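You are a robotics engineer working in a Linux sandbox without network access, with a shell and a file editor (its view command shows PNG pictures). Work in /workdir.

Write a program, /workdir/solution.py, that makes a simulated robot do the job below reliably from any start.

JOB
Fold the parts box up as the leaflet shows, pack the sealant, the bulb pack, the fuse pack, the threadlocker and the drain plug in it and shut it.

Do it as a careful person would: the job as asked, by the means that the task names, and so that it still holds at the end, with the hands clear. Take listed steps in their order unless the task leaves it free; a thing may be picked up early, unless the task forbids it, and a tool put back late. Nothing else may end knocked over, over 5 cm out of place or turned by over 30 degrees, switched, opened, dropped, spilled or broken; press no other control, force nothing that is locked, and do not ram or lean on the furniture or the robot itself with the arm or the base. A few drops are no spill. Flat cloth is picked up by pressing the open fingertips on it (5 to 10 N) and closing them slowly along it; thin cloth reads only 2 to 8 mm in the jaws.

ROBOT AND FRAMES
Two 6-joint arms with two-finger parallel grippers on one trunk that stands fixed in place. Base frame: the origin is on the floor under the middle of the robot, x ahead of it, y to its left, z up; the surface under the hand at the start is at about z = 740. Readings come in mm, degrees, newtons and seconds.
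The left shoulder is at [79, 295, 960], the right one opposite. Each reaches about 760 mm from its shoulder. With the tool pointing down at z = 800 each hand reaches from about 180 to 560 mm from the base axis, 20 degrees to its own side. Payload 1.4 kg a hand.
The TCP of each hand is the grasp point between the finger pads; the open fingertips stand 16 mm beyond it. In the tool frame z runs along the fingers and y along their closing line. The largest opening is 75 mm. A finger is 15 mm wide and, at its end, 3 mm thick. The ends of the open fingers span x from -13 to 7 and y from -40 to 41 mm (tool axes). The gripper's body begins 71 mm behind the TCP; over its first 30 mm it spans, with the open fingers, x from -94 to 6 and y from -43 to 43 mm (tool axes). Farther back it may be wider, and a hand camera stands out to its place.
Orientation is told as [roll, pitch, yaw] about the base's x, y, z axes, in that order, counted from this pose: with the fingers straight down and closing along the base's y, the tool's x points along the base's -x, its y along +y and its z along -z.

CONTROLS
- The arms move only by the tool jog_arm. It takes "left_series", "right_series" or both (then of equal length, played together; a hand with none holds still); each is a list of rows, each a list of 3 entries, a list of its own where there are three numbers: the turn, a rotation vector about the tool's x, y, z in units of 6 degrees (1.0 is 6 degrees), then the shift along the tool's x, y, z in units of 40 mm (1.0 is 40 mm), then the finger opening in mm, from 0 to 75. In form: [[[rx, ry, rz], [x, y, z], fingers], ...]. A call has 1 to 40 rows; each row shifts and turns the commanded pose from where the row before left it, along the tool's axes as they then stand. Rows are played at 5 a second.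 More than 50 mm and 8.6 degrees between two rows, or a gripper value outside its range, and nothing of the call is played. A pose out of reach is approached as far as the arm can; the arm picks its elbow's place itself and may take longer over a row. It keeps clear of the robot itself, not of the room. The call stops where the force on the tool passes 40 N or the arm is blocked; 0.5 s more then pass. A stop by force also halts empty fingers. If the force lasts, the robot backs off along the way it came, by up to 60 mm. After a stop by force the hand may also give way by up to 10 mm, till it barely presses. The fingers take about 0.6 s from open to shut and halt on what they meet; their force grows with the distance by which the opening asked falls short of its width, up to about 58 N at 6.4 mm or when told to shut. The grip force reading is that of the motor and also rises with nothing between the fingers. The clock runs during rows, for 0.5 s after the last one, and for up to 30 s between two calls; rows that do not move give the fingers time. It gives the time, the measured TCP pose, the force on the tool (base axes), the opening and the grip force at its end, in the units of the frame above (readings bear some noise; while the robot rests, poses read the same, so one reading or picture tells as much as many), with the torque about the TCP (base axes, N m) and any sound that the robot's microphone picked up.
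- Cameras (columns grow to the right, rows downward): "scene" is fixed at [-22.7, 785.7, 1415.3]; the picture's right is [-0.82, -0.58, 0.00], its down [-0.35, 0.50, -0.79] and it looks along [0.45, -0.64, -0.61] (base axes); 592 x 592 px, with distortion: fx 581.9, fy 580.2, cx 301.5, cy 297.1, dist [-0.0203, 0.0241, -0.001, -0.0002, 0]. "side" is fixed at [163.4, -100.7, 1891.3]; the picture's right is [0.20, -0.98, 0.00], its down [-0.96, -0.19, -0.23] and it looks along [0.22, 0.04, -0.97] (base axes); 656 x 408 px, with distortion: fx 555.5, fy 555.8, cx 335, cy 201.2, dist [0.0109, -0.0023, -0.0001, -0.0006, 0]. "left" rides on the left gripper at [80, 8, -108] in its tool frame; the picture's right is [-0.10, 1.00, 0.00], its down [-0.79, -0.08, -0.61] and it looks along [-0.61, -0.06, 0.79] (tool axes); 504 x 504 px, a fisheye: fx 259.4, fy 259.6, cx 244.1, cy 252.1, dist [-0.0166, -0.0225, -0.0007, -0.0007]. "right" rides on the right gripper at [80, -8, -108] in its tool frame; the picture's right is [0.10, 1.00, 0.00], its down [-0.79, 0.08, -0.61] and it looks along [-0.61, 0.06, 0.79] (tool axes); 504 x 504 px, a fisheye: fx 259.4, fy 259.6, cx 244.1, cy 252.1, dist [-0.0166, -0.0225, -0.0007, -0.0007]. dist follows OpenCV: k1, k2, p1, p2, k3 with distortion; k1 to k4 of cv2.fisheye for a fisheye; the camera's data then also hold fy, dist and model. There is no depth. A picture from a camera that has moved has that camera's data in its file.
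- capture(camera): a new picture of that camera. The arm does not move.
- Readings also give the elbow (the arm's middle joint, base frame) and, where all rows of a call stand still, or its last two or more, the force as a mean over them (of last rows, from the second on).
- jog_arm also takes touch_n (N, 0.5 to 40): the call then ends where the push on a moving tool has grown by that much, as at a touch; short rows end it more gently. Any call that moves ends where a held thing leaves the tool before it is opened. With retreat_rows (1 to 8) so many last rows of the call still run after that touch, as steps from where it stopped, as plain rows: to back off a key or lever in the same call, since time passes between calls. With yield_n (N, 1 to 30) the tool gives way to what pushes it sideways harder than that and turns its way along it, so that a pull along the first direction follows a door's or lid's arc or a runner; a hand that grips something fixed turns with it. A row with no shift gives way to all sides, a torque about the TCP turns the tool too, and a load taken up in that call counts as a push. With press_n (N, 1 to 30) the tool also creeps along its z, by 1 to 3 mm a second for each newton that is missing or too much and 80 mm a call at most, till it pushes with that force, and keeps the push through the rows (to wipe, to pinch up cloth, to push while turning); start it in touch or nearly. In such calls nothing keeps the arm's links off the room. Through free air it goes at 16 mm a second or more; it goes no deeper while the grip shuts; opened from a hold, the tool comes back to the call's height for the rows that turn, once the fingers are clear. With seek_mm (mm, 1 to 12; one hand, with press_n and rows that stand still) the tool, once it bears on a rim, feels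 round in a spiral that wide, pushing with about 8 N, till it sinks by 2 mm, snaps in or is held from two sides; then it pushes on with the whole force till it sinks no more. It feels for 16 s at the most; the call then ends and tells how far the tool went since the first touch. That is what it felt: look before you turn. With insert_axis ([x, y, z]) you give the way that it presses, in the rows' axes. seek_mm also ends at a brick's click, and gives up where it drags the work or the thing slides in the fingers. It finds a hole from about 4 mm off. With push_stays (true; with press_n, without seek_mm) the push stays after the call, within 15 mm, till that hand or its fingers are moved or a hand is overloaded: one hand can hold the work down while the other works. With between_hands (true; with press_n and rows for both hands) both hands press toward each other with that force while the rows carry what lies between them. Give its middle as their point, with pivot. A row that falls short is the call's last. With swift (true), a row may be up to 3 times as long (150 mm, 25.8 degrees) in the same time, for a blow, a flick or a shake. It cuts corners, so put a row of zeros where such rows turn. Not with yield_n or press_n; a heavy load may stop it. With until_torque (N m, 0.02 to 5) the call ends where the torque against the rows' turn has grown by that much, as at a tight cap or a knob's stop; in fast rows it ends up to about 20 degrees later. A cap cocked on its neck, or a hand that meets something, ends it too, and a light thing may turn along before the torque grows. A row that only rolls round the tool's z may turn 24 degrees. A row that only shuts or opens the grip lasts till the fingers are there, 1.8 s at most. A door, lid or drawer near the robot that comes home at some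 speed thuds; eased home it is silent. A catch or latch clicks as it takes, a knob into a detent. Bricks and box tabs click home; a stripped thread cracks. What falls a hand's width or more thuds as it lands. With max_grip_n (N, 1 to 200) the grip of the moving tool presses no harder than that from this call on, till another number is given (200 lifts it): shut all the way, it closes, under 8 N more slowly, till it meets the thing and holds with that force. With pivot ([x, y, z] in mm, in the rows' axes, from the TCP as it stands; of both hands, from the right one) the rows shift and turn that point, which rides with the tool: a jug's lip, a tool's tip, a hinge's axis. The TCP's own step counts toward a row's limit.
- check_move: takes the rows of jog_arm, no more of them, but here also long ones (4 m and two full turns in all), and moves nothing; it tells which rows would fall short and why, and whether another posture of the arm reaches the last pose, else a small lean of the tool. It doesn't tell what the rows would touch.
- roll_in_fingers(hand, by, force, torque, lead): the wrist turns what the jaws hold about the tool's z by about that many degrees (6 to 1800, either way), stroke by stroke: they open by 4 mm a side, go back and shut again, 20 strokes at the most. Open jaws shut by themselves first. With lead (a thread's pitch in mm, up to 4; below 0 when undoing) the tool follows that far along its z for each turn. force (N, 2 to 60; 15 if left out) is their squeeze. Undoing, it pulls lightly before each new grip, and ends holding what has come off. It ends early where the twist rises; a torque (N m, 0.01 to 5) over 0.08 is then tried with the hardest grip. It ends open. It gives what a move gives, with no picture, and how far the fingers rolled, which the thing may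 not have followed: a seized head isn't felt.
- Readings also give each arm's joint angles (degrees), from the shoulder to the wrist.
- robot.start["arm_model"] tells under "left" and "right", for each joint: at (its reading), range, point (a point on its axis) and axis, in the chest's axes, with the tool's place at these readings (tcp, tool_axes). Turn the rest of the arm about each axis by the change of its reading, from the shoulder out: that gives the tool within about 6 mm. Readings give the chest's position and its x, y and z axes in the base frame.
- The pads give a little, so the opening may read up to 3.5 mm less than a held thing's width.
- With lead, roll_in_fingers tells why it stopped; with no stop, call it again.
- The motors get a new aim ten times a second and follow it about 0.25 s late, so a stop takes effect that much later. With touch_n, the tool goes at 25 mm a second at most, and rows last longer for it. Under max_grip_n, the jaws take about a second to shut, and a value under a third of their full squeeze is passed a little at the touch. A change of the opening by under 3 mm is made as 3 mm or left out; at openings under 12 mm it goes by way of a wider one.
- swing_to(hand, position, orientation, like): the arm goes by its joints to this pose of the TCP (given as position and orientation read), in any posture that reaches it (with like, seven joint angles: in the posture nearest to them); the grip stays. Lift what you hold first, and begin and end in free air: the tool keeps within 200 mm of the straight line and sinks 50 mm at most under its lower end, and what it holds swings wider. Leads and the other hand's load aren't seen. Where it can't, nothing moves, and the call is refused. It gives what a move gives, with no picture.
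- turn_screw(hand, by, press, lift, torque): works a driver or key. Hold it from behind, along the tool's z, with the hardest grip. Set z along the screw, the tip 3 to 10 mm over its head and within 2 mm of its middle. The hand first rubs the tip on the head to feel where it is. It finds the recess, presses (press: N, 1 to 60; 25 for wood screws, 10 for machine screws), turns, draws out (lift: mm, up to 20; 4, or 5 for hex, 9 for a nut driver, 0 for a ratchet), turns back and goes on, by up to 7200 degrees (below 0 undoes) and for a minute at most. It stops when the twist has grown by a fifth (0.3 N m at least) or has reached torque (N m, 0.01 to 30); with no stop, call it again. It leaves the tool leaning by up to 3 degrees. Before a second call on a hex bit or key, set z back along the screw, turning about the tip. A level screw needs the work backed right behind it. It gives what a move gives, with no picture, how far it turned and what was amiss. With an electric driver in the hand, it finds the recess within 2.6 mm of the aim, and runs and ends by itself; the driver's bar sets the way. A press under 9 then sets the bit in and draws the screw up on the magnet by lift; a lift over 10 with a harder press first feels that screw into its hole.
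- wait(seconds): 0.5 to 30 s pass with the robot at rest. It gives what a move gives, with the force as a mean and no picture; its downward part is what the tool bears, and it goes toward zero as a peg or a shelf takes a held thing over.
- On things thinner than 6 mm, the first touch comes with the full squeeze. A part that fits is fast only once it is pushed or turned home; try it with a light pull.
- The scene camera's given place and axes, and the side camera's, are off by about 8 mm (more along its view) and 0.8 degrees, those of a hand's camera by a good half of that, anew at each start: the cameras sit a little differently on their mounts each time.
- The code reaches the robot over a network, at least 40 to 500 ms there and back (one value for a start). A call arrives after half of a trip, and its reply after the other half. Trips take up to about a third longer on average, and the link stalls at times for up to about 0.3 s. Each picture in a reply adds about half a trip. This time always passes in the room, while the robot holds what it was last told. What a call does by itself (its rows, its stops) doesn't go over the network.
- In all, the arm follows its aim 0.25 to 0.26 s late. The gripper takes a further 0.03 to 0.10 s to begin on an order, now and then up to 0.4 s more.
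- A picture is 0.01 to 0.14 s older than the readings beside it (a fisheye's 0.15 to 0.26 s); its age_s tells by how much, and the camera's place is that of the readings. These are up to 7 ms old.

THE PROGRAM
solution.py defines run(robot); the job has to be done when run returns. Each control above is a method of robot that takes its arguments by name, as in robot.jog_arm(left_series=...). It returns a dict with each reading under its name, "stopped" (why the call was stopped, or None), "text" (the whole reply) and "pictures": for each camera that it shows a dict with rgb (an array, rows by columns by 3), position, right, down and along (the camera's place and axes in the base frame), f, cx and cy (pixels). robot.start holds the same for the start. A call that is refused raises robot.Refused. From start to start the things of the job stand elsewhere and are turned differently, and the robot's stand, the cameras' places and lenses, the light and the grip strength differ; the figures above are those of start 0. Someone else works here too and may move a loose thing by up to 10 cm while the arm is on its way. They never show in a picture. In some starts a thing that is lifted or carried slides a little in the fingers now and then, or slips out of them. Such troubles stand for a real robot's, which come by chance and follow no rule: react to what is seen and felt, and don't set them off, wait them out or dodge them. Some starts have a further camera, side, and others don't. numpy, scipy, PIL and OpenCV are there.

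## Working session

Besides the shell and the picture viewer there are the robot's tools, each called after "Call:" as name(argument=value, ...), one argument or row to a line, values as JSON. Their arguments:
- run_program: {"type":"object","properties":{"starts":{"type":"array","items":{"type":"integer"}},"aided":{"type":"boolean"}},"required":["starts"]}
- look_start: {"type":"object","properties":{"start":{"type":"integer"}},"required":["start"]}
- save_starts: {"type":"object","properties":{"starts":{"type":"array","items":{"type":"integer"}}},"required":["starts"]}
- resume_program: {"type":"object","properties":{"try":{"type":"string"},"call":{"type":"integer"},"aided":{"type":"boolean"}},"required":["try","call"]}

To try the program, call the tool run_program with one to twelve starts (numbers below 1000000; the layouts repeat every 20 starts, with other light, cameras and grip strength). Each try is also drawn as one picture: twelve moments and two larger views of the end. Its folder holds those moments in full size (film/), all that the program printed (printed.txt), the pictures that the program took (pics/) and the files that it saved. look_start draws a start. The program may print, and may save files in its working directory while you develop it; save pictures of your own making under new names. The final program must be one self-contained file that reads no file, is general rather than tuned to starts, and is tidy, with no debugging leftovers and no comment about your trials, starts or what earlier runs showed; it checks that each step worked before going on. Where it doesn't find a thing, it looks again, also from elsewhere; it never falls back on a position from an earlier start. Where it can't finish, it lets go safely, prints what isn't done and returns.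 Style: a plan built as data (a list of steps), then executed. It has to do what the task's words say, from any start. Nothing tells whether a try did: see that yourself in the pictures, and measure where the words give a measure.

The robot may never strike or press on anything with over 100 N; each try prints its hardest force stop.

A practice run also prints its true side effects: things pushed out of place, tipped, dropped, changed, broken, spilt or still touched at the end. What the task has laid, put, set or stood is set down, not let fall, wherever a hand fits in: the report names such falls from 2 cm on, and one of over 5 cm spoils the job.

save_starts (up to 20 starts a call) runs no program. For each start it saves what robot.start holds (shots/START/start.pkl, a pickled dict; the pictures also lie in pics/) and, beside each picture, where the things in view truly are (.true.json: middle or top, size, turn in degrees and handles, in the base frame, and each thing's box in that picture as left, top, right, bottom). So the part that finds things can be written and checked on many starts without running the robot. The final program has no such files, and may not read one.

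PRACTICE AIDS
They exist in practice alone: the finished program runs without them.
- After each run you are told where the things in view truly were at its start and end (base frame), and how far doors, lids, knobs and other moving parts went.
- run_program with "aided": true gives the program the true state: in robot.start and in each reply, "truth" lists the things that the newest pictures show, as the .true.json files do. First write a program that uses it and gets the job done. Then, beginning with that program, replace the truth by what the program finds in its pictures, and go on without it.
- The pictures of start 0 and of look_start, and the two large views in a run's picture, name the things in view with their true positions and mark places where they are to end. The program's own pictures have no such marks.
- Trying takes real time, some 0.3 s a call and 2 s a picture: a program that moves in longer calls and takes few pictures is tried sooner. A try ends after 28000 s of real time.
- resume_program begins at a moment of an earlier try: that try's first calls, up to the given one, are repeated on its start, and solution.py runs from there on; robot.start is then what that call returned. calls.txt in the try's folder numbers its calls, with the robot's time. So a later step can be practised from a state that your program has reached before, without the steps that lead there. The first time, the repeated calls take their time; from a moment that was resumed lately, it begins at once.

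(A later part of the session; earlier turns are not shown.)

```bash
cd /workdir; cat src/p6_fold.py
```

```text
# ---------------------------------------------------------------- folding

HEEL = vec(7, 0, 16)                                    # what touches first when the hand leans to its camera's side
HANDY = (359, 389)                                      # the span of x in which the hands reach all of the box
SPINE = [(0, -80, 0), (0, 200, 0)]
SPOTS = {"front": [("inner wall", -165), ("front wall", -110), ("floor", -20)],
         "back": [("flap", 308), ("lid", 240), ("far wing", 228), ("lid", 170)]}


class Folder:
    """The hand movements that fold the box. Poses are told in the box's frame."""

    def __init__(self, bench):
        self.bench, self.box, self.hands = bench, bench.box, bench.hands
        names = ("left", "right") if self.box.mirrored else ("right", "left")
        self.front, self.back = (bench.arms[name] for name in names)
        self.arms = {"front": self.front, "back": self.back}
        self.spans = self.choose_spans()
        self.span = self.spans["far"]

    def way(self, pose, opening=None, force=(0, 0, 0), at=fingertip()):
        flip = vec(1, -1, 1) if self.box.mirrored else 1
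        return Way(self.box.tool_pose(pose), opening, self.box.pose[:3, :3] @ np.asarray(force, float), at * flip)

    def raise_hand(self, arm, height=70):
        """Takes off any force, then lifts the fingertips straight up to that height."""
        rise = TABLE + height - apply(arm.aim, fingertip())[2]
        self.bench.move(arm, Way(arm.aim), Way(shifted(arm.aim, Z * max(0, rise))), step=20)

    # ---- bringing the blank to where both hands can work at it

    def lying_at(self, x):
        return (MIRROR if self.box.mirrored else np.eye(4)) @ frame(None, (x, -38, TABLE))

    def choose_spans(self):
        """Where the box may lie: off the stand to work on its far side, off the chest to work on its near side,
        and far enough on the table to press behind its near creases."""
        outline = np.c_[RIM_POINT, np.zeros(len(RIM_POINT))]
        far = next((x for x in range(HANDY[1], 338, -2) if self.bench.gap_to_fixtures(carried(outline, self.lying_at(x))) > 9), 338)
        spans = {name: (min(HANDY[0], most - 16), most) for name, most in (("far", far), ("near", min(HANDY[1], far + 28)))}
        least = np.clip(self.bench.table_edge + 96, spans["near"][0], 400)
        return spans | {"borne": (least, max(spans["near"][1], least + 16))}

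    def station_in(self, span):
        return self.lying_at(np.clip(np.mean(HANDY), span[0] + 8, span[1] - 8))

    @property
    def station(self):
        return self.station_in(self.span)

    def astray(self):
        """How far the floor's rim or the lid's lies off its place at the station; sideways it counts half."""
        return (abs(apply(self.box.pose, SPINE) - apply(self.station, SPINE)) * (1, 0.5, 0)).max()

    def in_span(self):
        return self.astray() < 20 and all(self.span[0] < x < self.span[1] for x in apply(self.box.pose, SPINE)[:, 0])

    def pressing(self, arm, spot, z, force=0, opening=24):
        x, y, pitch, turned = spot
        yaw = (90 - turned) * (1 if arm is self.front else -1)
        return self.way(hand_pose((x, y, z), yaw, pitch, at=HEEL), opening, (0, 0, -force), HEEL)

    def slid(self, pose, share=1):
        """A pressing hand's pose on the way to the station. It goes a little farther, as the card lags behind it."""
        move, start = self.station @ inverse(self.box.pose), self.box.pose[:3, 3]
        path = (move @ pose - pose)[:3, 3]
        lag = min(12, 4.5 + 0.15 * norm(path)) * unit(path) - 3 * X
        return shifted(about(start, Z, heading(move) * share) @ pose, (self.station[:3, 3] - start + lag) * share)

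    def spot_to_slide(self, role):
        """Where a hand can press on flat card and reach all the way to the station."""
        arm, frames = self.arms[role], panel_frames(self.box.angles)

        def ease(spot):
            low, high = (self.pressing(arm, spot, z).pose for z in (2, 70))
            poses = [low, high, self.slid(low), self.slid(high)]
            body = arm.balls_at(arm.reach(shifted(low, 12 * Z))[0], 60)[:HAND_BALL_COUNT]
            return min(8, self.box.gap(body) - 3, *(self.bench.leeway(arm, pose, 60) for pose in poses))

        return max(((x, y, pitch, turned) for name, y in SPOTS[role] if apply(frames[name], (0, y, 0))[2] < 4
                    for x in (0, -45, 45, 108) if inside_outline(vec(x, y)[None], PANELS[name].outline)[0]
                    for pitch in (15, 30, 45) for turned in (0, 25, 50, 75, -25)), key=ease)

    def slide_to_station(self, press=13):
        """Both hands press on the card and slide it over the table. The soft arms catch up as the press eases."""
        def heels():
            return np.array([apply(arm.pose, HEEL) * (1, 1, 0) for arm in spots])

        spots = {arm: self.spot_to_slide(role) for role, arm in self.arms.items()}
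        for arm, spot in spots.items():
            self.bench.travel(arm, self.pressing(arm, spot, 70, opening=60))
        for heights, step in (([(10, 0)], 20), ([(2, 0), (2, press)], 4)):
            self.hands.move({arm: [self.pressing(arm, spot, *height, None) for height in heights]
                             for arm, spot in spots.items()}, step=step)
        paths, before = {}, heels()
        count = int(max(norm((self.slid(arm.aim) - arm.aim)[:3, 3]) for arm in spots) / 8) + 2
        for arm in spots:
            poses = [self.slid(arm.aim, share) for share in np.linspace(0, 1, count)]
            force = press * (0.35 * unit((poses[1] - poses[0])[:3, 3]) - Z)
            easing = [Way(poses[-1], None, force * share, HEEL) for share in np.linspace(0.9, 0.2, 8)]
            paths[arm] = [Way(pose, None, force, HEEL) for pose in poses] + easing
        self.hands.move(paths, step=20, still=1)
        after = before + 0.85 * (heels() - before)
        yaw = math.degrees(math.asin(np.cross(unit(before[1] - before[0]), unit(after[1] - after[0]))[2]))
        self.box.pose = shifted(about(before[0], Z, yaw) @ self.box.pose, after[0] - before[0])
        for arm in spots:
            arm.aim = shifted(arm.pose, 3 * Z)
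        self.hands.move({arm: [Way(arm.aim), Way(shifted(arm.aim, 68 * Z))] for arm in spots}, step=20)
        self.bench.measure(self.front)

    def lead_to_station(self):
        """One hand takes the box by its finished front wall and leads it over the table."""
        self.bench.go_to(self.back, *PARKED)
        self.grip_front(self.front)
        self.box.pose = self.station
        self.hands.track(self.front, [self.gripping_front(28, 0, 2)], step=6, rotation=2)
        self.ungrip_front(self.front)
        self.bench.measure(self.front)

    # ---- holding the box for the other hand

    def press_card(self, arm, x, y, pitch=40):
        """Presses the card on the table with the fingertips."""
        def at_height(z, force=0):
            return self.pressing(arm, (x, y, pitch, 0), z, force)

        self.bench.approach(arm, lambda: at_height(75))
        self.bench.move(arm, at_height(12), step=20)
        self.bench.move(arm, at_height(2), at_height(2, 22), step=4)

    def gripping_front(self, z, opening, force=0):
        return self.way(hand_pose((30, -78, z), 0, 10), opening, (0, 0, -force))

    def grip_front(self, arm):
        """Grips the front wall, so that the box can neither slide nor tip."""
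        self.bench.approach(arm, lambda: self.gripping_front(90, 32))
        self.bench.move(arm, self.gripping_front(28, 32), step=12)
        self.bench.move(arm, self.gripping_front(28, 0), still=4, max_grip_n=35)
        self.bench.move(arm, self.gripping_front(28, 0, 10))

    def ungrip_front(self, arm):
        self.bench.move(arm, self.gripping_front(28, 0), self.gripping_front(28, 32), max_grip_n=200)
        self.bench.move(arm, self.gripping_front(90, 32), step=15, still=2)

    def on_front(self, y, z, force=0):
        at = fingertip(1, 14)
        return self.way(hand_pose((40, y, z), 0, 0, 55, at), 14, (0, 0, -force), at)

    def press_front(self, arm):
        """Presses on the front wall's top, with the hand leaning out of the lid's way."""
        self.bench.approach(arm, lambda: self.on_front(-95, 95))
        self.bench.move(arm, self.on_front(-78, 63), step=12)
        self.bench.move(arm, self.on_front(-77.5, 55), self.on_front(-77.5, 55, 18), step=4)

    def free_front(self, arm):
        self.bench.move(arm, self.on_front(-77, 56), self.on_front(-85, 62), self.on_front(-135, 66), step=10)

    # ---- single panels

    def break_crease(self, arm, name, along, yaw, pitch=0, angle=45, press=27, inward=0.14):
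        """Lifts a flat panel: one fingertip presses behind the crease, the other takes its edge, and the hand rolls."""
        panel = PANELS[name]
        out, axis = panel.outward, fold_axis(name)
        behind = 16 if name == "inner wall" else 9      # the wall top is too narrow to press on
        span = panel.length + behind
        inner = -np.sign(rz(yaw)[:, 1] @ out)
        point = panel.hinge + abs(axis) * along - behind * out + Z * (CARD / 2 - 1)

        def rolled(by, opening, height=0, force=0, command=None):
            at = fingertip(inner, opening) + vec(6 * (pitch > 0), 0, 0)
            pose = about(point, axis, by - 3.5) @ hand_pose(point, yaw, pitch, at=at)
            return self.way(shifted(pose, Z * height), opening if command is None else command, -force * (Z + inward * out), at)

        wide, tight = min(75, span + 7), span - 3
        self.bench.approach(arm, lambda: rolled(6, wide, 35))
        self.bench.move(arm, rolled(6, wide, 9), step=20)
        self.bench.move(arm, rolled(4, wide), rolled(0, wide, force=press), step=4)
        self.bench.move(arm, rolled(0, tight, force=press, command=0), still=4, max_grip_n=17)
        self.bench.move(arm, *(rolled(by, tight, force=np.interp(by, (24, 42), (press, press - 6)), command=0)
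                               for by in range(3, angle + 1, 3)), step=12)
        self.bench.move(arm, rolled(angle, tight, force=press - 9, command=wide), rolled(angle, wide),
                        rolled(angle - 10, wide, 50), step=15, still=2, max_grip_n=200)

    def fold_over(self, arm, name, along, yaw, pitch, peak, press, dwell, roll=0, opening=56, look_from=16):
        """Takes a raised panel by its edge, folds it over as far as `peak` and keeps it pressed there."""
        panel, start = PANELS[name], min(88, self.box.angles[name])
        out, axis, length, radius = panel.outward, fold_axis(name), panel.length, 35
        hinge = panel.hinge + abs(axis) * along
        at = fingertip(np.sign(rz(yaw)[:, 1] @ out), opening) + 6 * X

        def tip(u, z, push=0, toward=90):
            c, s = cos_sin(toward)
            return self.way(hand_pose(hinge + u * out + z * Z, yaw, pitch, roll, at), opening, push * (c * Z - s * out), at)

        def behind(angle, push=0, gap=1.4):
            (c, s), lever = cos_sin(angle), np.interp(angle, (120, 150), (radius, length - 13.5))
            return tip(lever * c + gap * s, lever * s - gap * c, push, min(160, 1.25 * angle - 22.5))

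        def felt():
            spot = apply(inverse(self.box.pose) @ arm.pose, tip(0, 0).at) - hinge
            return math.degrees(math.atan2(spot[2], spot @ out)) % 360

        def resistance(angle):
            return 5 * min(1, (angle - start + 5) / 55)

        def at_edge(angle):
            c, s = cos_sin(angle)
            below = np.interp(angle, (start, start + 30), (depth, 9))
            return tip(length * c - 9 * max(0, 1 - angle / 70), length * s - below, resistance(angle))

        edge = length * vec(*cos_sin(start))
        depth = min(edge[1] - 4, length - radius)
        self.bench.approach(arm, lambda: tip(edge[0] + 10, edge[1] + 35))
        self.bench.move(arm, tip(edge[0] + 10, edge[1] - depth), step=15)
        self.bench.move(arm, *map(at_edge, np.arange(start, 94, 8)))
        ways = [behind(angle, resistance(angle)) for angle in (104, 120, 136) if angle <= peak]
        trim = self.hands.track(arm, ways, within=4, step=5)
        if peak > 136:
            self.bench.move(arm, *(behind(136 + (peak - 136) * share, 5 + (press - 5) * share)._replace(trim=trim * (1 - share))
                                   for share in (0.3, 0.6, 1)), step=4, still=2)
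            for more in (4, 8):
                if felt() < peak - 1:
                    self.bench.move(arm, behind(peak, press + more), still=2)
        self.hands.robot.wait(seconds=dwell)
        self.bench.move(arm, *(behind(angle, gap=4) for angle in np.arange(peak - 10, 85, -12)),
                        tip(16, radius), tip(16, length + 25), tip(look_from, length + 30), step=14, still=2)

    def fold_ear(self, arm, side, end, peak, dwell, pitch=0):
        """Grips an ear of a standing side and turns it in about its crease, as far as `peak`."""
        s, e = {"far": 1, "near": -1}[side], {"back": 1, "front": -1}[end]
        wall = side + " side"
        hinge = vec(101.5 * s, 78.2 * e, 35)
        grip = hand_pose(hinge + Y * e * (39 + 5 * s), -90 * s * e, np.interp(self.box.pose[0, 3], (370, 386), (pitch, 0)))
        rest = self.box.angles[f"{side} {end} ear"]

        def turned(angle, opening, height=0, lean=88, first=-90):
            """Up to the angle `first` the fingers only push the ear, and the hand does not turn with it."""
            pose = about(hinge, Z, s * e * angle) @ grip
            pose = about(apply(pose, fingertip()), Z, s * e * max(0, first - angle)) @ pose
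            return self.way(shifted(about(PANELS[wall].hinge, fold_axis(wall), lean - 90) @ pose, Z * height), opening)

        def ease(first):
            return min(8, *(self.bench.leeway(arm, turned(angle, 0, first=first).pose, 50) for angle in (rest, first)))

        first = max(np.arange(rest, rest + 70, 3), key=ease)
        wide, lean = min(75, 30 + first - rest), self.box.angles[wall]
        self.bench.approach(arm, lambda: turned(rest, wide, 55, lean, first))
        self.bench.move(arm, turned(rest, wide, 0, lean, first), step=15)
        self.bench.move(arm, *(turned(rest + (first - rest) * share, wide * (1 - share) + 13 * share, first=first)
                               for share in (0.25, 0.5, 0.75, 1)))
        self.bench.move(arm, turned(first, 0), still=4, max_grip_n=25)
        self.bench.move(arm, *(turned(angle, 0) for angle in np.linspace(first, peak, 20)[1:]),
                        step=10, rotation=8, still=5 * dwell)
        self.bench.move(arm, *(turned(angle, 0) for angle in np.linspace(peak, 86, 9)[1:]), turned(86, 0, lean=95),
                        step=10, rotation=8.2)
        self.bench.move(arm, turned(86, 26, lean=95), still=1, max_grip_n=200)
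        self.bench.move(arm, turned(86, 26, 55, 95), step=20, still=2)

    # ---- the double front wall

    @staticmethod
    def on_inner_wall(wall, curl, along):
        """A point on the inner wall's outer face, `along` from its crease."""
        return apply(panel_frames(FLAT | {"front wall": wall, "inner wall": curl})["inner wall"], (0, -141.3 - along, 0))

    def raise_front(self, arm, x=-5, pitch=30):
        """Scoops under the inner wall's edge, grips it, curls it over and raises the front wall with it."""
        def scoop(point, force=(0, 0, 0)):
            at = fingertip(-1, 32) + 6 * X
            return self.way(about(point, X, 45) @ hand_pose(point + x * X, 0, pitch, 0, at), 32, force, at)

        def held(wall, curl, opening=0, drawn=0, force=(0, 0, 0)):
            point = self.on_inner_wall(wall, curl, 22 + drawn) + x * X
            pose = hand_pose(point, 0, pitch, 0, fingertip(-1, CARD) + 6 * X)
            return self.way(about(point, X, 90 - wall - curl) @ pose, opening, force)

        self.bench.approach(arm, lambda: scoop(vec(0, -206, 40)))
        edge = self.on_inner_wall(self.box.angles["front wall"], self.box.angles["inner wall"], 50.9)
        self.bench.move(arm, scoop(vec(0, -206, 14)), step=15)
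        self.bench.move(arm, scoop(vec(0, -206, 6)), scoop(vec(0, edge[1] + 12, 6)),
                        scoop(self.on_inner_wall(8, 37, 22), (0, 2, 2)), held(8, 37, 13), step=5)
        self.bench.move(arm, held(8, 37), still=4, max_grip_n=40)
        path = [held(8 + 82 * share, 37 + 3 * share, force=(0, 2 + 2 * share, -2.5)) for share in np.linspace(0, 1, 16)[1:]]
        self.bench.move(arm, *path, step=10, rotation=7.5, still=1)
        self.hands.track(arm, path[-1:], within=4, still=10)
        self.bench.move(arm, held(70, 34), held(52, 26), step=10, rotation=7.5)
        self.bench.move(arm, held(52, 26, 22), held(52, 26, 22, 55), step=15, max_grip_n=200, still=2)

    def break_wall_top(self, arm, x=-5, pitch=30):
        """Grips the inner wall and the narrow wall top together and bends them about the front wall's upper crease."""
        def held(wall, facing, opening=0, drawn=0):
            crease = apply(panel_frames(FLAT | {"front wall": wall})["front wall"], PANELS["wall top"].hinge + x * X)
            pose = hand_pose(crease + (drawn - 1) * Z, 0, pitch, 0, HEEL)
            return self.way(about(crease, X, 90 - facing) @ pose, opening, at=HEEL)

        rest = np.cumsum([self.box.angles["front wall"], self.box.angles["inner wall"]])
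        self.bench.approach(arm, lambda: held(*rest, 24, 80))
        self.bench.move(arm, held(*rest, 24, 15), step=15)
        self.hands.track(arm, [held(*rest, 24)], within=1.5, times=2)
        self.bench.move(arm, held(*rest), still=4, max_grip_n=200)
        self.bench.move(arm, *(held(*angles) for angles in np.linspace(rest, (90, 135), 9)[1:]), rotation=7.5, still=3)
        self.bench.move(arm, held(70, 100), held(52, 75), step=10, rotation=7.5)
        self.bench.move(arm, held(52, 75, 24), held(52, 75, 24, 80), step=15, still=2)

    def roll_front(self, arm, along=32):
        """One fingertip turns the inner wall down over the ears; then both fingers squeeze it home."""
        def prongs(point, roll, opening, force=(0, 0)):
            at = fingertip(1, opening)
            return self.way(hand_pose(point, 0, 0, roll, at), opening, (0, *force), at)

        def pushing(facing):
            wall = np.interp(facing, (first, max(160, first + 50)), (rest, 91))
            roll, inward, down = (np.interp(facing, (140, 160, 180, 215, 245), values) for values in (
                (45, 42, 28, 5, 0), (3, 5, 5, 4, 2), (1, 2, 3, 4, 3)))
            point = self.on_inner_wall(wall, facing - wall, along + np.interp(facing, (200, 245), (0, 6)))
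            outside = -83.5 - 48 * cos_sin(wall)[0] - 20 * (facing < 135)
            return prongs(point, roll, min(75, (point[1] - outside) / cos_sin(roll)[0]), (inward, -down))

        rest = self.box.angles["front wall"]
        first = rest + self.box.angles["inner wall"]
        touch = self.on_inner_wall(rest, first - rest, along)
        self.bench.approach(arm, lambda: prongs(touch + vec(0, -45, 25), 45, 50))
        self.bench.move(arm, prongs(touch + vec(0, -14, 2), 45, 50), step=15)
        self.hands.track(arm, map(pushing, np.arange(245, first + 5, -17)[::-1]), step=6, times=2, within=4)
        self.bench.move(arm, prongs((0, -55, 20), 0, 36, (-1, -3)), prongs((0, -52, 12), -3, 38, (0, -3)),
                        prongs((0, -51, 5), -5, 40, (0, -5)), step=4, still=1)
        self.hook_tabs(arm)

    def hook_tabs(self, arm):
        """Squeezes the inner wall upright at its foot, then rolls the hand, which shears the tabs down into their slots."""
        def squeezing(roll, opening, down, height=7, command=0):
            at = fingertip(-1, opening)
            pose = about(vec(0, -83, 53), X, min(0, roll + 5)) @ hand_pose((0, -83, height), 0, 0, max(roll, -5), at)
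            return self.way(pose, command, (0, 0, -down), at)

        self.bench.move(arm, squeezing(-5, 26, 3), still=4, max_grip_n=25)
        self.bench.move(arm, squeezing(-5, 16, 2), still=4, max_grip_n=200)
        self.bench.move(arm, squeezing(-3, 10, 4, 9), still=1, max_grip_n=12)
        for roll in (-10, -15, -20):
            self.bench.move(arm, squeezing(roll, 10 - 0.6 * (roll + 5), 7, 9), rotation=3, still=1)
        self.bench.move(arm, squeezing(-20, 19, 0, 13, 24), still=1, max_grip_n=200)
        self.bench.move(arm, squeezing(-20, 25, 0, 17, 34), squeezing(0, 15, 0, 17, 50))
        self.bench.move(arm, squeezing(0, 15, 0, 118, 50), step=20, still=2)

    def press_tabs(self, arm, press=24):
        """Presses on the wall's top, in the middle and then over each tab, until both have clicked home."""
        def on_top(x, z, force=0):
            return self.way(hand_pose((x, -78, z), 90), 20, (0, 0, -force))

        self.bench.approach(arm, lambda: on_top(0, 85))
        for x in (0, 55, -55):
            self.bench.move(arm, on_top(x, 85), on_top(x, 60), step=10)
            self.bench.move(arm, on_top(x, 55), on_top(x, 55, press), step=4, still=2)
            self.bench.move(arm, on_top(x, 55), on_top(x, 110), step=12, still=2)
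            if self.hands.heard.count("click") >= 2:
                break

    # ---- the lid

    @staticmethod
    def on_lid(name, along, depth, wall, lid, flap=0, x=0):
        """A point of the lid or the flap at these angles: `along` from its crease and `depth` from its outer face."""
        angles = FLAT | {"back wall": wall, "lid": lid, "flap": flap}
        return apply(panel_frames(angles)[name], (x, PANELS[name].hinge[1] + along, depth))

    def lift_lid(self, arm, wall=55, pitch=35):
        """Grips the flap and lifts the lid and the back wall with it."""
        rest = self.box.angles["flap"]

        def held(angle, flap, opening=0, drawn=0):
            point = self.on_lid("flap", 24 + drawn, CARD / 2, angle, 0, flap)
            return self.way(about(point, X, angle + flap - 90) @ hand_pose(point, 0, pitch), opening)

        self.bench.approach(arm, lambda: held(0, rest, 30, 50))
        self.bench.move(arm, held(0, rest, 30), step=12)
        self.bench.move(arm, held(0, rest), still=4, max_grip_n=25)
        self.bench.move(arm, *(held(angle, min(rest, 138 - angle)) for angle in np.linspace(0, wall, 12)[1:]), step=14, still=10)
        self.bench.move(arm, *(held(angle, min(rest, 138 - angle)) for angle in np.linspace(wall, 18, 5)[1:]), step=20)
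        self.bench.move(arm, held(18, rest, 36), held(18, rest, 36, 55), step=15, max_grip_n=200, still=2)

    def pushing_lid(self, wall, lid, along=132, gap=0, force=0, pitch=10, x=0):
        point = self.on_lid("lid", along, -gap, wall, lid, x=x)
        roll = np.interp(wall + lid, (90, 170), (-52, -40))
        c, s = cos_sin(wall + lid)
        return self.way(about(point, X, roll) @ hand_pose(point, 0, pitch), 14, force * vec(0, -s, c))

    def raise_back(self, arm):
        """Reaches under the lifted lid, pushes the back wall upright, bends the lid a little and eases off again."""
        self.bench.travel(arm, self.pushing_lid(14, 0, 205))
        self.bench.move(arm, self.pushing_lid(5, 0, 185), self.pushing_lid(5, 0), step=12)
        self.bench.move(arm, *(self.pushing_lid(wall, 0, 132, 4, 1.5) for wall in np.linspace(10, 90, 12)), step=14)
        self.bench.move(arm, *(self.pushing_lid(91, lid, 132, 3, 1.5) for lid in np.linspace(0, 25, 5)[1:]), step=14, still=10)
        self.bench.move(arm, self.pushing_lid(90, 10, 132, 5), *(self.pushing_lid(wall, 10, 132, 15) for wall in (80, 65, 50, 38)),
                        step=15, still=2)

    def on_top_of_lid(self, lid, reach, roll, opening, force=0, gap=0, wall=88):
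        """One fingertip on the lid, `reach` from its front edge."""
        at = fingertip(1, opening)
        point = self.on_lid("lid", PANELS["lid"].length - reach, -gap, wall, lid, x=-15)
        return self.way(hand_pose(point, 0, 18, roll, at), opening, (0, 0, -force), at)

    def on_corner(self, lid, flap, reach, force=(5, -1), low=27, wall=88):
        """One fingertip on the lid, `reach` from its front edge, and the other on the flap."""
        upper = self.on_lid("lid", PANELS["lid"].length - reach, 0, wall, lid)
        line = upper - self.on_lid("flap", low, 0, wall, lid, flap)
        way = self.on_top_of_lid(lid, reach, math.degrees(math.atan2(line[2], line[1])), norm(line), wall=wall)
        return way._replace(force=self.box.pose[:3, :3] @ (0, *force))

    def shut_lid(self, arm):
        """Pushes the lid over, bends the flap in with the other finger and tucks it behind the front wall."""
        start, bent = self.box.angles["back wall"], min(40, self.box.angles["lid"])
        self.bench.travel(arm, self.pushing_lid(start - 3, self.box.angles["lid"], 132, 22))
        self.bench.move(arm, *(self.pushing_lid(wall, bent, 122, 4, 1, 14, -10) for wall in np.linspace(start, 90, 6)), step=14)
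        self.bench.move(arm, *(self.pushing_lid(90, lid, 122, 3, 1, 18, -15) for lid in np.linspace(bent, 44, 6)[1:]), step=14)
        trim = self.hands.track(arm, [self.on_top_of_lid(50, 34, -44, 60), self.on_top_of_lid(50, 38, -22, 60),
                                      self.on_corner(50, 68, 40, (0, 0), 30), self.on_corner(52, 88, 42, (3, -1), 29),
                                      self.on_corner(56, 106, 46)], within=3, step=5)
        for flap in (114, 120, 128):
            trim = self.hands.track(arm, [self.on_corner(64, flap, 54)], within=3, trim=trim, step=5)
            self.hands.track(arm, [self.on_corner(71, flap, 64), self.on_corner(78, flap - 5, 70)],
                             within=3, times=2, trim=trim, step=5)
            down = [self.on_top_of_lid(lid, 70, -18, 75, 2) for lid in (79, 86)]
            self.hands.track(arm, down, within=4, times=2, trim=trim, step=5, rotation=4)
            if arm.miss(down[-1]) < 10:
                break
            again = [self.on_top_of_lid(72, 52, -18, 75), self.on_corner(74, 70, 52, (0, 0)), self.on_corner(72, 100, 56)]
            self.hands.track(arm, again, within=4, times=2, trim=trim, step=5)
        else:
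            raise Trouble("the flap does not go in behind the front wall")
        self.bench.move(arm, self.on_top_of_lid(86, 70, -18, 75, gap=25), self.on_seam(120), step=10, still=2)

    def on_seam(self, z, force=0):
        """One fingertip over the front wall's top and the other over the lid."""
        at = fingertip(-1, 22) + 6 * X
        return self.way(hand_pose((-15, -76.5, z), 0, 25, 0, at), 22, (0, 0, -force), at)

    def press_lid(self, arm):
        """Presses the lid down flush with the front wall, then leaves it to itself for a while."""
        self.bench.approach(arm, lambda: self.on_seam(120))
        self.bench.move(arm, self.on_seam(80), step=12)
        for force in (10, 18, 26):
            self.bench.move(arm, self.on_seam(56, 3), self.on_seam(56, force), step=4, still=2)
            if apply(arm.pose, HEEL)[2] < TABLE + 59:
                break
        self.bench.move(arm, self.on_seam(56), self.on_seam(130), step=10)
        self.hands.robot.wait(seconds=8)
```

```bash
cd /workdir/dev; python - <<'EOF'
from ed import *
sub('p2','''    def gap(self, balls):
''','''    def contains(self, pose):
        return self.locked and all(abs(apply(inverse(self.pose), pose[:3, 3])[:2]) < (99, 78))

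    def gap(self, balls):
''')
sub('p7','''    def in_box(self, pose):
        return self.box.locked and all(abs(apply(inverse(self.box.pose), pose[:3, 3])[:2]) < (99, 78))

''','')
sub('p7','self.in_box(','self.box.contains(',None)
sub('p5','''    def sees_box(self, view, states):''','''    def note_box_at(self, pose):
        """Notes a new place of the box; what is packed goes with it."""
        move = pose @ inverse(self.box.pose)
        self.things.update({name: move @ thing for name, thing in self.things.items() if self.box.contains(thing)})
        self.box.pose = pose

    def sees_box(self, view, states):''')
sub('p5','''        self.box.pose = frame(rz(yaw) @ self.box.pose[:3, :3], (*fit.box.pose[:2, 3], TABLE))''','''        self.note_box_at(frame(rz(yaw) @ self.box.pose[:3, :3], (*fit.box.pose[:2, 3], TABLE)))''')
sub('p5','''        self.box.pose = search_box(self.box, views[:2], range(-40, 41, 3)).pose''','''        self.note_box_at(search_box(self.box, views[:2], range(-40, 41, 3)).pose)''')
sub('p5','''            self.box.pose = known''','''            self.note_box_at(known)''')
sub('p6','''        self.box.pose = self.station
''','''        self.bench.note_box_at(self.station)
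''')
cut('p5','    def route(self','    def travel(self','''    def route(self, arm, goal, opening):
        """Joint angles that lead to the goal without touching anything. Where the start or the goal is tight,
        the way may be as tight, but if it can, it gains room from the box and the things as it leaves them."""
        start = arm.reach(arm.aim)[0]
        ends = [(arm.pose_at(q)[:2, 3], self.room(arm, q, opening) - 3) for q in (start, goal)]

        def line(a, b):
            return np.linspace(a, b, int(abs(a - b).max() / 3.5) + 2)[1:]

        def moved(q, shift):
            return joints_for(arm.side, shifted(forward(arm.side, q), shift))

        def clear(q, shift=np.zeros(3)):
            q, margin = moved(q, shift)
            need = np.minimum(*(room + gain * norm(arm.pose_at(q)[:2, 3] - point) for point, room in ends))
            return margin > 0.5 and (self.room(arm, q, opening) >= np.minimum(0, need)).all()

        def free(*corners):
            return all(clear(q) for a, b in zip(corners, corners[1:]) for q in self.random.permutation(line(a, b)))

        def drawn_off(q, reach):
            drawn, margin = moved(q, self.random.normal(vec(0, 0.3 * arm.side, 0.7) * reach, 0.4 * reach))
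            return drawn if margin > 1 and free(q, drawn) else q

        straight = [start, *line(start, goal)]
        for gain, attempts in ((vec(0, 0, 0, 0, 0.5, 0.5), 10), (0, 120)):
            lifts = [next((lift for lift in range(0, 90, 8) if clear(q, lift * Z)), 0) for q in straight]
            hopping = [moved(q, max(lifts[max(0, k - 1):k + 2]) * Z)[0] for k, q in enumerate(straight)] + [goal]
            if free(start, *hopping):
                return hopping
            for attempt in range(attempts):
                first, last = (drawn_off(q, 50 + 2 * attempt) for q in (start, goal))
                if free(first, last):
                    return np.vstack([line(start, first), line(first, last), line(last, goal)])
        raise Trouble(f"the {arm.name} arm has no free way to {np.round(arm.pose_at(goal)[:3, 3])}")

''')
sub('p7','''                or bench.spot(name, high_views(bench.tour(SECOND_TOUR)), FAR_TABLE)):
            raise''','''                or bench.spot(name, high_views(bench.tour(SECOND_TOUR)), FAR_TABLE)):
            if self.box.contains(self.things[name]):    # it is nowhere else, so it lies hidden among the others
                self.stuck.add(name)
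                self.strays.pop(name, None)
            raise''')
EOF
grep -n "in_box" *.py | head; python rt1.py 098_start46 484 threadlocker
```

```text
dp2.py:6:        if drops.get(name) and s.in_box(goal):
e90.py:36:            if other != name and norm(pose[:3, 3] - here) < 160 and not self.in_box(pose):
e95.py:21:                if norm((pose - self.things[name])[:3, 3]) < 160 and not self.in_box(pose)]
e95.py:32:''','''            self.stuck.update([name] * self.in_box(start))
e95.py:51:sub('p7','''TABLE + CARD * self.in_box(where)))
e95.py:53:''','''TABLE + CARD * self.in_box(where)))
e95.py:57:sub('p7','''self.stuck.update([name] * self.in_box(start))''','''if self.in_box(start):
e95.py:81:            elif self.in_box(self.things[name]):
e96.py:30:            elif self.in_box(self.things[name]):
e_tmp.py:2:cut('p7','''            if not carry and self.in_box''','''        raise Trouble(f"the {name} does not come''','''            if carry:
dict_keys(['arms', 'box', 'things', 'fixtures', 'edge']) dict_keys(['sent', 'aim', 'lean', 'errors', 'read', 'width', 'opening', 'told_camera'])
[75, 341, 39] [495, 138, 9, 76, 76, -30]
[75, 341, 47] [493, 139, 17, 79, 78, -22]
[78, 329, 49] [489, 138, 18, 73, 93, -20]
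[81, 317, 58] [485, 139, 27, 74, 99, -10]
[83, 305, 60] [482, 138, 28, 72, 99, -9]
[85, 293, 69] [478, 138, 37, 75, 99, 1]
[87, 281, 79] [474, 138, 46, 79, 99, 7]
[89, 269, 80] [465, 137, 47, 80, 99, 7]
[90, 257, 82] [454, 137, 49, 81, 99, 9]
[92, 245, 76] [442, 135, 42, 76, 99, 2]
[92, 232, 77] [429, 134, 43, 78, 99, 4]
[93, 220, 79] [416, 133, 45, 79, 99, 6]
[93, 207, 81] [401, 133, 46, 82, 99, 7]
[93, 194, 82] [384, 132, 48, 85, 99, 9]
[93, 182, 76] [369, 130, 42, 83, 99, 4]
[93, 169, 78] [352, 129, 43, 87, 99, 9]
[92, 156, 71] [338, 128, 37, 88, 99, 6]
[90, 142, 81] [319, 128, 47, 97, 99, 13]
[89, 129, 83] [303, 127, 49, 103, 99, 4]
[87, 116, 84] [288, 126, 51, 109, 99, 0]
[84, 102, 86] [272, 125, 53, 116, 99, 1]
[82, 88, 88] [258, 124, 55, 124, 99, 3]
[78, 75, 89] [244, 123, 57, 132, 99, 5]
[75, 61, 91] [230, 122, 59, 141, 99, 7]
[71, 47, 93] [217, 121, 61, 150, 99, 11]
[66, 33, 86] [208, 120, 55, 155, 99, 7]
[61, 19, 88] [197, 119, 57, 162, 99, 11]
[55, 5, 82] [185, 117, 52, 166, 99, 12]
[55, 5, 82] [185, 117, 52, 166, 99, 12]
```

```bash
cd /workdir/dev; python - <<'EOF'
from ed import *
sub('p7','''        """How high a thing is lifted from there."""
        return 76 if self.box.contains(pose) else 34''','''        """How high a thing is lifted from there: over the box's walls, if they are near."""
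        return 76 if self.box.locked and self.box.gap(vec(*pose[:3, 3], 60)[None]) < 0 else 34''')
sub('/workdir/dev/dp2.py','s.in_box(goal)','s.box.contains(goal)')
EOF
cat > t46.py <<'EOF'
from ib1 import *
L=load2('098_start46')
B0=L[483][1]['extra']['box'].pose;B1=L[522][1]['extra']['box'].pose
for i in (522,525,527,529,532,534):
    X=L[i][1]['extra'];X['things']=dict(L[522][1]['extra']['things']) if i>522 else X['things']
    if i==522:
        for n in ('sealant','bulb pack','fuse pack'): X['things'][n]=B1@inverse(B0)@X['things'][n]
    print(i,tryspot(L,[i],'drain plug'))
print(tryspot(L,[525,527,529],'drain plug'))
EOF
python t46.py; python ib1.py 098 093; (python dry2.py 0 17 > /tmp/d1.txt &  python dry2.py 9 18 > /tmp/d2.txt; wait); cat /tmp/d1.txt /tmp/d2.txt
```

```text
522 d.25/.54 e7
525 d.12/.70 e10
527 d.20/.35 e6
529 d.01/.60 e6
532 d.27 e9
534 d.03/.54 e6
d.15/.52 e8
098_start20 s.64 e2 | b.63 e5 | f.56 e4 | t.61 e8 | d.27/.53 e101
098_start35 s.50 e4 | b.61 e5 | f.65 e3 | t.56 e9 | d.13/.46 e7
098_start37 s.62 e7 | b.63 e7 | f.62 e3 | t.59 e6 | d.51/.53 e100
098_start40 s.65 e3 | b.60 e4 | f.49 e3 | t.64 e10 | d.13 e9
098_start46 s.62 e6 | b.63 e6 | f.55 e4 | t.55 e7 | d.11/.56 e52
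098_start58 s.53 e4 | b.75 e10 | f.58 e8 | t.55 e8 | d.18/.16 e7
093_start20 s.63 e1 | b.58 e4 | f.55 e4 | t.57 e9
093_start21 s.53 e3 | b.62 e4 | f.60 e2 | t.54 e8 | d.23/.35 e6
093_start23 s.62 e3 | b.60 e6 | f.54 e4 | t.56 e5 | d.50/.43 e5
093_start25 s.54 e5 | b.66 e7 | f.59 e4 | t.57 e5 | d.40/.69 e154
093_start30 s.51 e6 | b.63 e6 | f.55 e5 | t.58 e7 | d.54 e7
093_start31 s.29 e7 | b.64 e7 | f.74 e2 | t.57 e6 | d.42 e5
  carry seal r 18 0 [486, -311] -> [485, -385]
  carry drai l 18 0 [497, 384] -> [500, 430]
  carry bulb r 18 0 [421, -202] -> [365, -385]
  carry fuse r 18 0 [570, -217] -> [560, -460]
== 0 station [372, -33]
  tight right break_wall_top 1609 {'box': (5, '')}
  tight right break_wall_top 1610 {'box': (5, '')}
  tight right roll_front 1634 {'box': (1, '')}
  tight right roll_front 1634 {'box': (-1, '')}
  tight right roll_front 1634 {'box': (-4, '')}
  tight right roll_front 1634 {'box': (-1, '')}
  tight right roll_front 1634 {'box': (3, '')}
  tight right roll_front 1634 {'box': (2, '')}
  tight right roll_front 1635 {'box': (-2, '')}
  tight right hook_tabs 1647 {'box': (3, '')}
  tight right hook_tabs 1648 {'box': (-3, '')}
  tight right hook_tabs 1650 {'box': (6, '')}
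  tight right hook_tabs 1652 {'box': (-4, '')}
  tight right hook_tabs 1653 {'box': (4, '')}
  carry seal r 18 0 [485, -385] -> [359, 21]
  carry bulb r 18 0 [365, -385] -> [378, -54]
  carry fuse r 18 0 [560, -460] -> [323, -53]
  carry drai l 18 0 [500, 430] -> [395, 430]
  draw thre [590, 493] [590, 493]
  draw thre [590, 493] [473, 415]
  carry thre l 18 0 [473, 415] -> [427, -28]
  carry drai l 18 0 [395, 430] -> [326, -14]
  tight left shut_lid 1723 {'box': (-11, '')}
  robot 1069 cpu 27
  carry seal r 18 0 [353, -336] -> [350, -385]
  carry drai l 18 0 [369, 314] -> [365, 415]
  carry thre l 18 0 [520, 308] -> [515, 430]
  carry bulb r 18 0 [533, -303] -> [530, -385]
== 17 station [333, -38]
  CHEST break_crease 1487 2
  tight right break_crease 1487 {'stand': (4, '')}
  tight right break_crease 1487 {'plate': (3, '')}
  tight right break_wall_top 1609 {'box': (5, '')}
  tight right break_wall_top 1610 {'box': (5, '')}
  tight right roll_front 1634 {'box': (1, '')}
  tight right roll_front 1634 {'box': (-1, '')}
  tight right roll_front 1634 {'box': (-4, '')}
  tight right roll_front 1634 {'box': (-1, '')}
  tight right roll_front 1634 {'box': (3, '')}
  tight right roll_front 1634 {'box': (2, '')}
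  tight right roll_front 1635 {'box': (-2, '')}
  tight right hook_tabs 1647 {'box': (3, '')}
  tight right hook_tabs 1648 {'box': (-3, '')}
  tight right hook_tabs 1650 {'box': (6, '')}
  tight right hook_tabs 1652 {'box': (-4, '')}
  tight right hook_tabs 1653 {'box': (4, '')}
  carry seal r 18 0 [350, -385] -> [350, 16]
  carry bulb r 18 0 [530, -385] -> [369, -59]
  carry fuse r 12 0 [357, -486] -> [314, -58]
  carry thre l 18 0 [515, 430] -> [418, -33]
  carry drai l 18 0 [365, 415] -> [317, -19]
  tight left shut_lid 1723 {'box': (-11, '')}
  robot 1088 cpu 21
  carry bulb r 18 0 [434, -324] -> [440, -385]
  carry thre l -30 8 [210, 302] -> [320, 430]
  tight left go_over 1893 {'plate': (-1, '')}
  CHEST go_over 1893 6
  CHEST lower 1905 6
== 9 station [345, -37]
  tight left break_crease 1487 {'stand': (5, '')}
  tight right break_wall_top 1609 {'box': (5, '')}
  tight right break_wall_top 1610 {'box': (5, '')}
  tight right roll_front 1634 {'box': (1, '')}
  tight right roll_front 1634 {'box': (-1, '')}
  tight right roll_front 1634 {'box': (-4, '')}
  tight right roll_front 1634 {'box': (-1, '')}
  tight right roll_front 1634 {'box': (3, '')}
  tight right roll_front 1634 {'box': (2, '')}
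  tight right roll_front 1635 {'box': (-2, '')}
  tight right hook_tabs 1647 {'box': (3, '')}
  tight right hook_tabs 1648 {'box': (-3, '')}
  tight right hook_tabs 1650 {'box': (6, '')}
  tight right hook_tabs 1652 {'box': (-4, '')}
  tight right hook_tabs 1653 {'box': (4, '')}
  tight left fold_over 1524 {'stand': (8, '')}
  carry seal r 18 0 [316, -409] -> [360, 16]
  carry bulb r 18 0 [440, -385] -> [379, -59]
  carry fuse r 18 0 [449, -467] -> [324, -58]
  carry thre l 18 0 [320, 430] -> [428, -33]
  carry drai l 18 0 [527, 417] -> [327, -19]
  tight left shut_lid 1723 {'box': (-11, '')}
  robot 1045 cpu 19
  carry seal r 18 0 [579, -342] -> [383, -430]
== 18 station [370, 38]
  tight left break_wall_top 1609 {'box': (5, '')}
  tight left break_wall_top 1610 {'box': (5, '')}
  tight left roll_front 1634 {'box': (1, '')}
  tight left roll_front 1634 {'box': (-1, '')}
  tight left roll_front 1634 {'box': (-4, '')}
  tight left roll_front 1634 {'box': (-1, '')}
  tight left roll_front 1634 {'box': (3, '')}
  tight left roll_front 1634 {'box': (2, '')}
  tight left roll_front 1635 {'box': (-2, '')}
  tight left hook_tabs 1647 {'box': (3, '')}
  tight left hook_tabs 1648 {'box': (-3, '')}
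  tight left hook_tabs 1650 {'box': (6, '')}
  tight left hook_tabs 1652 {'box': (-4, '')}
  tight left hook_tabs 1653 {'box': (4, '')}
  carry seal r 18 0 [383, -430] -> [362, -16]
  carry bulb r 18 0 [504, -471] -> [381, 59]
  draw fuse [667, -386] [527, -383]
  carry fuse r 18 0 [527, -383] -> [326, 58]
  draw thre [652, 362] [513, 373]
  carry thre l 18 0 [513, 373] -> [430, 33]
  carry drai l 24 0 [594, 447] -> [329, 19]
  tight right shut_lid 1723 {'box': (-11, '')}
  robot 1017 cpu 23
```

```bash
cd /workdir/dev; python - <<'EOF'
from ed import *
sub('p7','''        self.stuck = set()                              # things that have slipped into the box where no hand gets them
''','''        self.retakes = dict.fromkeys(KINDS, 3)          # how often the fingers may yet go for each thing in the box
''')
sub('p7','''                self.stuck.add(name)
                self.strays.pop(name, None)''','''                self.retakes[name] = 0
                self.strays.pop(name, None)''')
sub('p7','''        if self.lower(arm, pick, self.opening(name, start)) > 8:
            if self.box.contains(start):
                self.stuck.add(name)
''','''        self.retakes[name] -= self.box.contains(start)
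        if self.lower(arm, pick, self.opening(name, start)) > 8:
''')
s=open('/workdir/src/p7_pack.py').read();i=s.index('    def lies_well');open('/workdir/src/p7_pack.py','w').write(s[:i]+'''    def lies_well(self, arm, name):
        """Looks at the box and at a thing that has been set down in it; from more sides if it seems misplaced."""
        self.bench.measure(arm)
        laid = self.things[name]
        near = Grid(laid[:2, 3] - 90, laid[:2, 3] + 90, 2.0)
        self.bench.spot(name, [view_of(self.bench.shoot(arm))], near)
        if self.misplaced(name):
            self.things[name] = laid
            self.bench.spot(name, self.bench.views_round(arm, laid[:3, 3]), near)
        return not self.misplaced(name)

    def pack(self, name):
        """Sets a thing down at its place in the box, and puts it right if need be."""
        for _ in range(10):
            self.find_strays()
            inside = self.box.contains(self.things[name])
            carry = (not inside or self.retakes[name] > 0) and self.best_carry(name, self.picks(name), self.slot(name))
            if carry:
                if self.carry(name, carry, self.slot(name)) and self.lies_well(carry.arm, name):
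                    return
            elif inside:
                print(f"The {name} is in the box, though not at the place meant for it.")
                return
            else:
                self.set_aside(name)
        raise Trouble(f"the {name} does not come into the box")


''')
EOF
tail -c 200 ../src/p6_fold.py | cat -A | tail -4; cat mk.py | head -20
cat > t47.py <<'EOF'
from ib1 import *
ims=[]
for run in ('098_start20','098_start37','093_start25'):
    L=load2(run)
    for i,(n,k,r) in L.items():
        if n=='capture' and k['extra']['box'] and k['extra']['box'].locked and k['extra']['things'].get('drain plug',np.eye(4))[2,3]>TABLE+1: break
    b=bench_of(k);here=b.things['drain plug'][:2,3];v=view_at(L[i]);b.spot('drain plug',[v],Grid(here-180,here+180,2.0))
    p=b.things['drain plug'][:3,3]+8*Z;m=v.lens['rgb'][:,:,::-1].copy();uv=v.pixels(p[None]) if hasattr(v,'pixels') else None
    uv=uv[0] if isinstance(uv,tuple) else uv
    cv2.circle(m,tuple(int(x) for x in np.ravel(uv)[:2]),16,(0,0,255),1);ims.append(m[::-1,::-1]);print(run,i,r1(apply(inverse(b.box.pose),p)))
cv2.imwrite('/workdir/v/m.png',cv2.hconcat(ims))
EOF
grep -n "def " ../src/p3_vision.py; python t47.py
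```

```text
        self.bench.move(arm, self.on_seam(56), self.on_seam(130), step=10)$
        self.hands.robot.wait(seconds=8)$
$
$
import glob
def source(): return ''.join(open(f).read() for f in sorted(glob.glob('/workdir/src/p*.py')))
3:def camera_pose(picture):
8:def unit(vectors):
12:def small_move(values, centre=np.zeros(3)):
21:    def __init__(self, picture, pose, balls):
28:    def pixels(self, points):
44:    def shows(self, points):
56:    def hidden_by(self, points, low, high, pose=None):
63:    def values(image, pixels):
76:def rim_pieces(length=9.0):
94:def placed(frames, panel, points, share=1.0):
99:def first_panel(frames, eye, points, skip=-1):
115:def visible_edges(frames, view):
142:def edge_strength(frames, view, edges, reach):
151:    def at(profile, *steps):
160:def edge_score(box, view, reach=2):
172:def fit_box(box, view, leeway, reaches=(14, 9, 6, 4, 3)):
183:    def moved(values):
215:def search_crease(box, view, name, low, high):
222:def fit_creases(box, view, state):
242:    def __init__(self, low, high, step):
247:    def laid(self, view, height=0.0):
254:    def ground(self, view, height=0.0):
259:    def stamp(self, shapes, half):
268:    def best_match(self, pose, yaws, score_of):
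284:def table_colour(view):
293:def matched(evidence, stamp):
297:def shadow_of(points, view):
303:def corners_of(low, high):
307:def search_box(box, views, yaws):
312:    def score_of(pose):
321:def middle_of(grounds, layer):
327:def outlined(pose, near, far, half):
334:def find_stand(views):
339:    def score_of(pose):
349:def find_table_edge(views):
365:def slab(near, far, half, low, high):
369:def drum(radius, low, high):
373:def carton(length, width, height, hue, band):
395:def hue_share(kind, ground):
402:def fit_thing(kind, views, near, yaw=None):
413:    def score_of(pose):
432:def search_thing(kind, views, grid, taken=(), tries=5):
450:def search_speck(views, grid, box, blocks):
453:    def spread(image, by, how):
098_start20 607 [6, -69, 8]
098_start37 554 [9, -66, 8]
093_start25 538 [-144, 138, 8]
```

View /workdir/v/m.png

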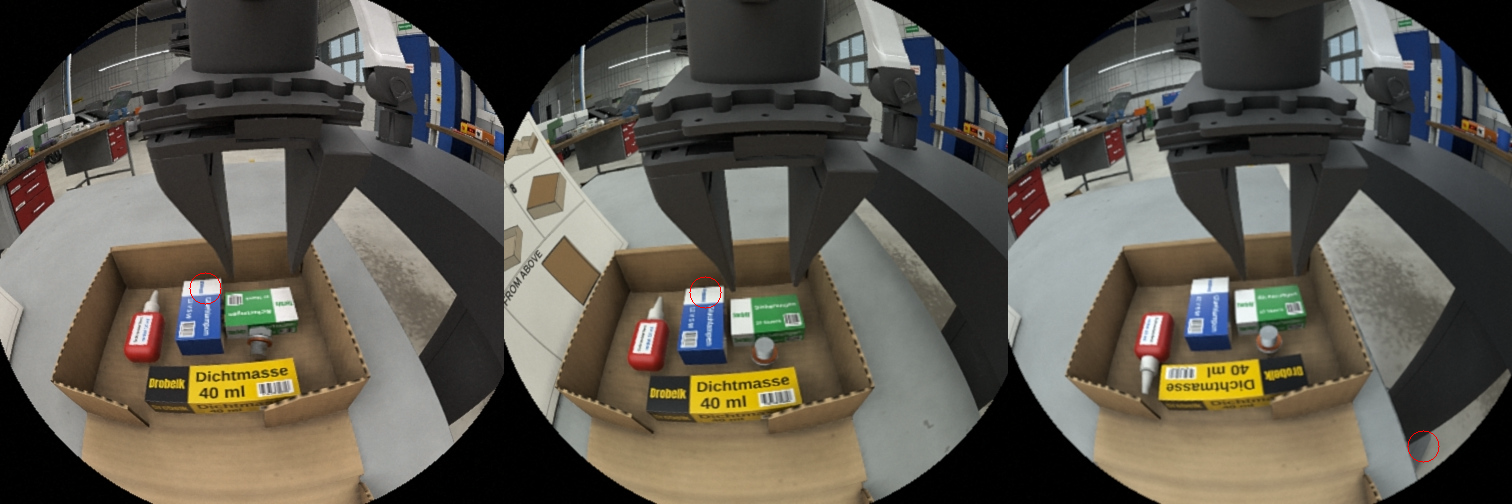

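```bash
cd /workdir/dev; cat notable.py | head -30; for s in 20 40 58 37; do echo == $s; grep -n -B8 "FAILED" ../runs/098_start$s/notes.txt | cut -c1-200 | grep -v "^--"; done
```

```text
"""nt.py RUNPREFIX : the notable lines of notes"""
import sys,glob,re
for d in sorted(glob.glob('/workdir/runs/'+sys.argv[1]+'*')):
    print('==',d.split('/')[-1]);head=None;vals=[];n=0
    for l in open(d+'/notes.txt'):
        l=l.rstrip()
        if l.startswith('['): head=l;continue
        e=re.search(r' e ?\[(-?\d+), (-?\d+)\]',l);big=e and max(abs(int(e[1])),abs(int(e[2])))>6
        if re.search('NO |FAILED|!|MISSED|Trace|Error|SOUND',l) or big or 'STOP' in l and 'roll_front' not in l:
            n+=1
            if n>(int(sys.argv[2]) if sys.argv[2:] else 14): continue
            if head: print(head[:60]);head=None
            print(l[:170])
        elif ' ok ' in l: vals+=re.findall(r'[A-Za-z]+-?\d+\(-?\d+\)',l)
    print('  ',' '.join(v for v in vals if not re.search(r'E-',v))[:700])
== 20
1-[0] @0 t0 look round
2-  stand [600, 120] edge 189.0 station [374, -38] {'seal': [487, -312], 'bulb': [422, -202], 'fuse': [570, -217], 'thre': [587, 494], 'drai': [497, 384]}
3-[1] @42 t102 make room and bring the blank near [379, 63] 3
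4-  #45 seal 0.70 at [486, -311] e[0, -1] 0
5-   STOP 53 set_down:1942 stopped in row 26 (right hand): the held thing left the tool; the commanded pose is now the measured one
6-  ! While trying to make room and bring the blank near: a move was cut short: stopped in row 26 (right hand): the held thing left the tool; the commanded pose is now the measured one.
7:  FAILED
8-[1] @56 t158 make room and bring the blank near [379, 63] 3
9-  #69 drai 0.86 at [494, 386] e[-3, 2] 0
10-   STOP 77 set_down:1942 stopped in row 1 (left hand): the held thing left the tool; the commanded pose is now the measured one
11-  ! While trying to make room and bring the blank near: a move was cut short: stopped in row 1 (left hand): the held thing left the tool; the commanded pose is now the measured one.
12:  FAILED
== 40
9-  #99 bulb 0.55 at [364, -387] e[-1, -3] 0
10-  #101 fuse 0.84 at [568, -216] e[-2, 0] -0
11-  #117 fuse 0.59 at [563, -462] e[0, -4] 0
12-[2] @131 t285 lift the inner wall [373, -33] 0
13-  #140 ok 103/0.98 e [-3, -4] IW20(19)
14-[3] @140 t309 lift the far side [372, -36] 1
15-  #148 ok 122/0.99 FS12(10)
16-  #150 ok 179/1.00 FS10(10)
17:  FAILED
18-[3] @150 t333 lift the far side [369, -29] 0
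19-  #158 ok 113/0.99 FS26(24)~3
20-[4] @158 t348 lift the far wing [369, -32] -1
21-  #167 ok 121/0.95 FWi12(13)~4
22-  #169 NO 161/1.00 e [0, -4] FWi13~11
23-  #171 ok 147/1.00 e [3, -1] FWi11(13)~4
24:  FAILED
75-  #452 bulb 0.54 at [364, -385] e[-1, -1] 0
76-  #471 bulb 0.59 at [384, -56] e[0, 4] -1
77-[23] @471 t1007 pack the fuse pack [379, -37] 1
78-  #473 fuse 0.63 at [563, -460] e[0, -2] 0
79-  #492 fuse 0.51 at [335, -59] e[3, 0] -1
80-[24] @492 t1040 pack the threadlocker [381, -40] 0
81-  #495 thre 0.64 at [586, 498] e[-4, 5] 2
82-  ! While trying to pack the threadlocker: the left arm does not reach [583. 502. 801.].
83:  FAILED
84-[24] @497 t1053 pack the threadlocker [381, -40] 0
85-  #511 drai 0.89 at [501, 428] e[-2, 0] 0
86-  #527 drai 0.90 at [398, 432] e[-2, 2] 0
87-  #529 thre 0.65 at [587, 494] e[-2, 1] 4
88-  #547 thre 0.67 at [462, 402] e[-1, 1] -1
89-   STOP 555 set_down:1942 stopped in row 1 (left hand): the held thing left the tool; the commanded pose is now the measured one
90-  ! While trying to pack the threadlocker: a move was cut short: stopped in row 1 (left hand): the held thing left the tool; the commanded pose is now the measured one.
91:  FAILED
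== 58
1-[0] @0 t0 look round
2-  #42 fuse 0.34 MISSED [667, -386, 749]
3-  #62 fuse 0.33 MISSED [667, -386, 749]
4-  ! While trying to look round: the fuse pack is not to be seen.
5:  FAILED
11-  #131 ok 90/0.90 e [-4, 1]
12-  #138 ok 90/0.94 e [-4, 0]
13-[2] @138 t333 lift the inner wall [378, 36] 0
14-  #147 ok 102/0.93 e [-3, 2] IW21(20)
15-[3] @147 t357 lift the far side [378, 33] -1
16-   STOP 153 break_crease:1477 stopped in row 14 (left hand): the force on the tool passed its limit at 40 N (the readings are from after the stop); the commanded pose is now the me
17-  ! While trying to lift the far side: a move was cut short: stopped in row 14 (left hand): the force on the tool passed its limit at 40 N (the readings are from after the stop); the commanded pose
18-  #160 ok 193/0.98 e [-1, -3] FS10(11)
19:  FAILED
== 37
12-  #125 ok 102/0.99 e [-4, 2]
13-  #132 ok 105/0.97 e [-4, 2]
14-[2] @132 t293 lift the inner wall [336, -38] 0
15-  #135 ok 90/0.93 e [-4, 1]
16-  #141 ok 100/0.96 e [-3, -2] IW21(20)
17-[3] @141 t318 lift the far side [336, -37] 0
18-  #149 ok 130/0.99 FS12(11)
19-  #151 ok 191/0.99 e [-1, 3] FS12(11)
20:  FAILED
```

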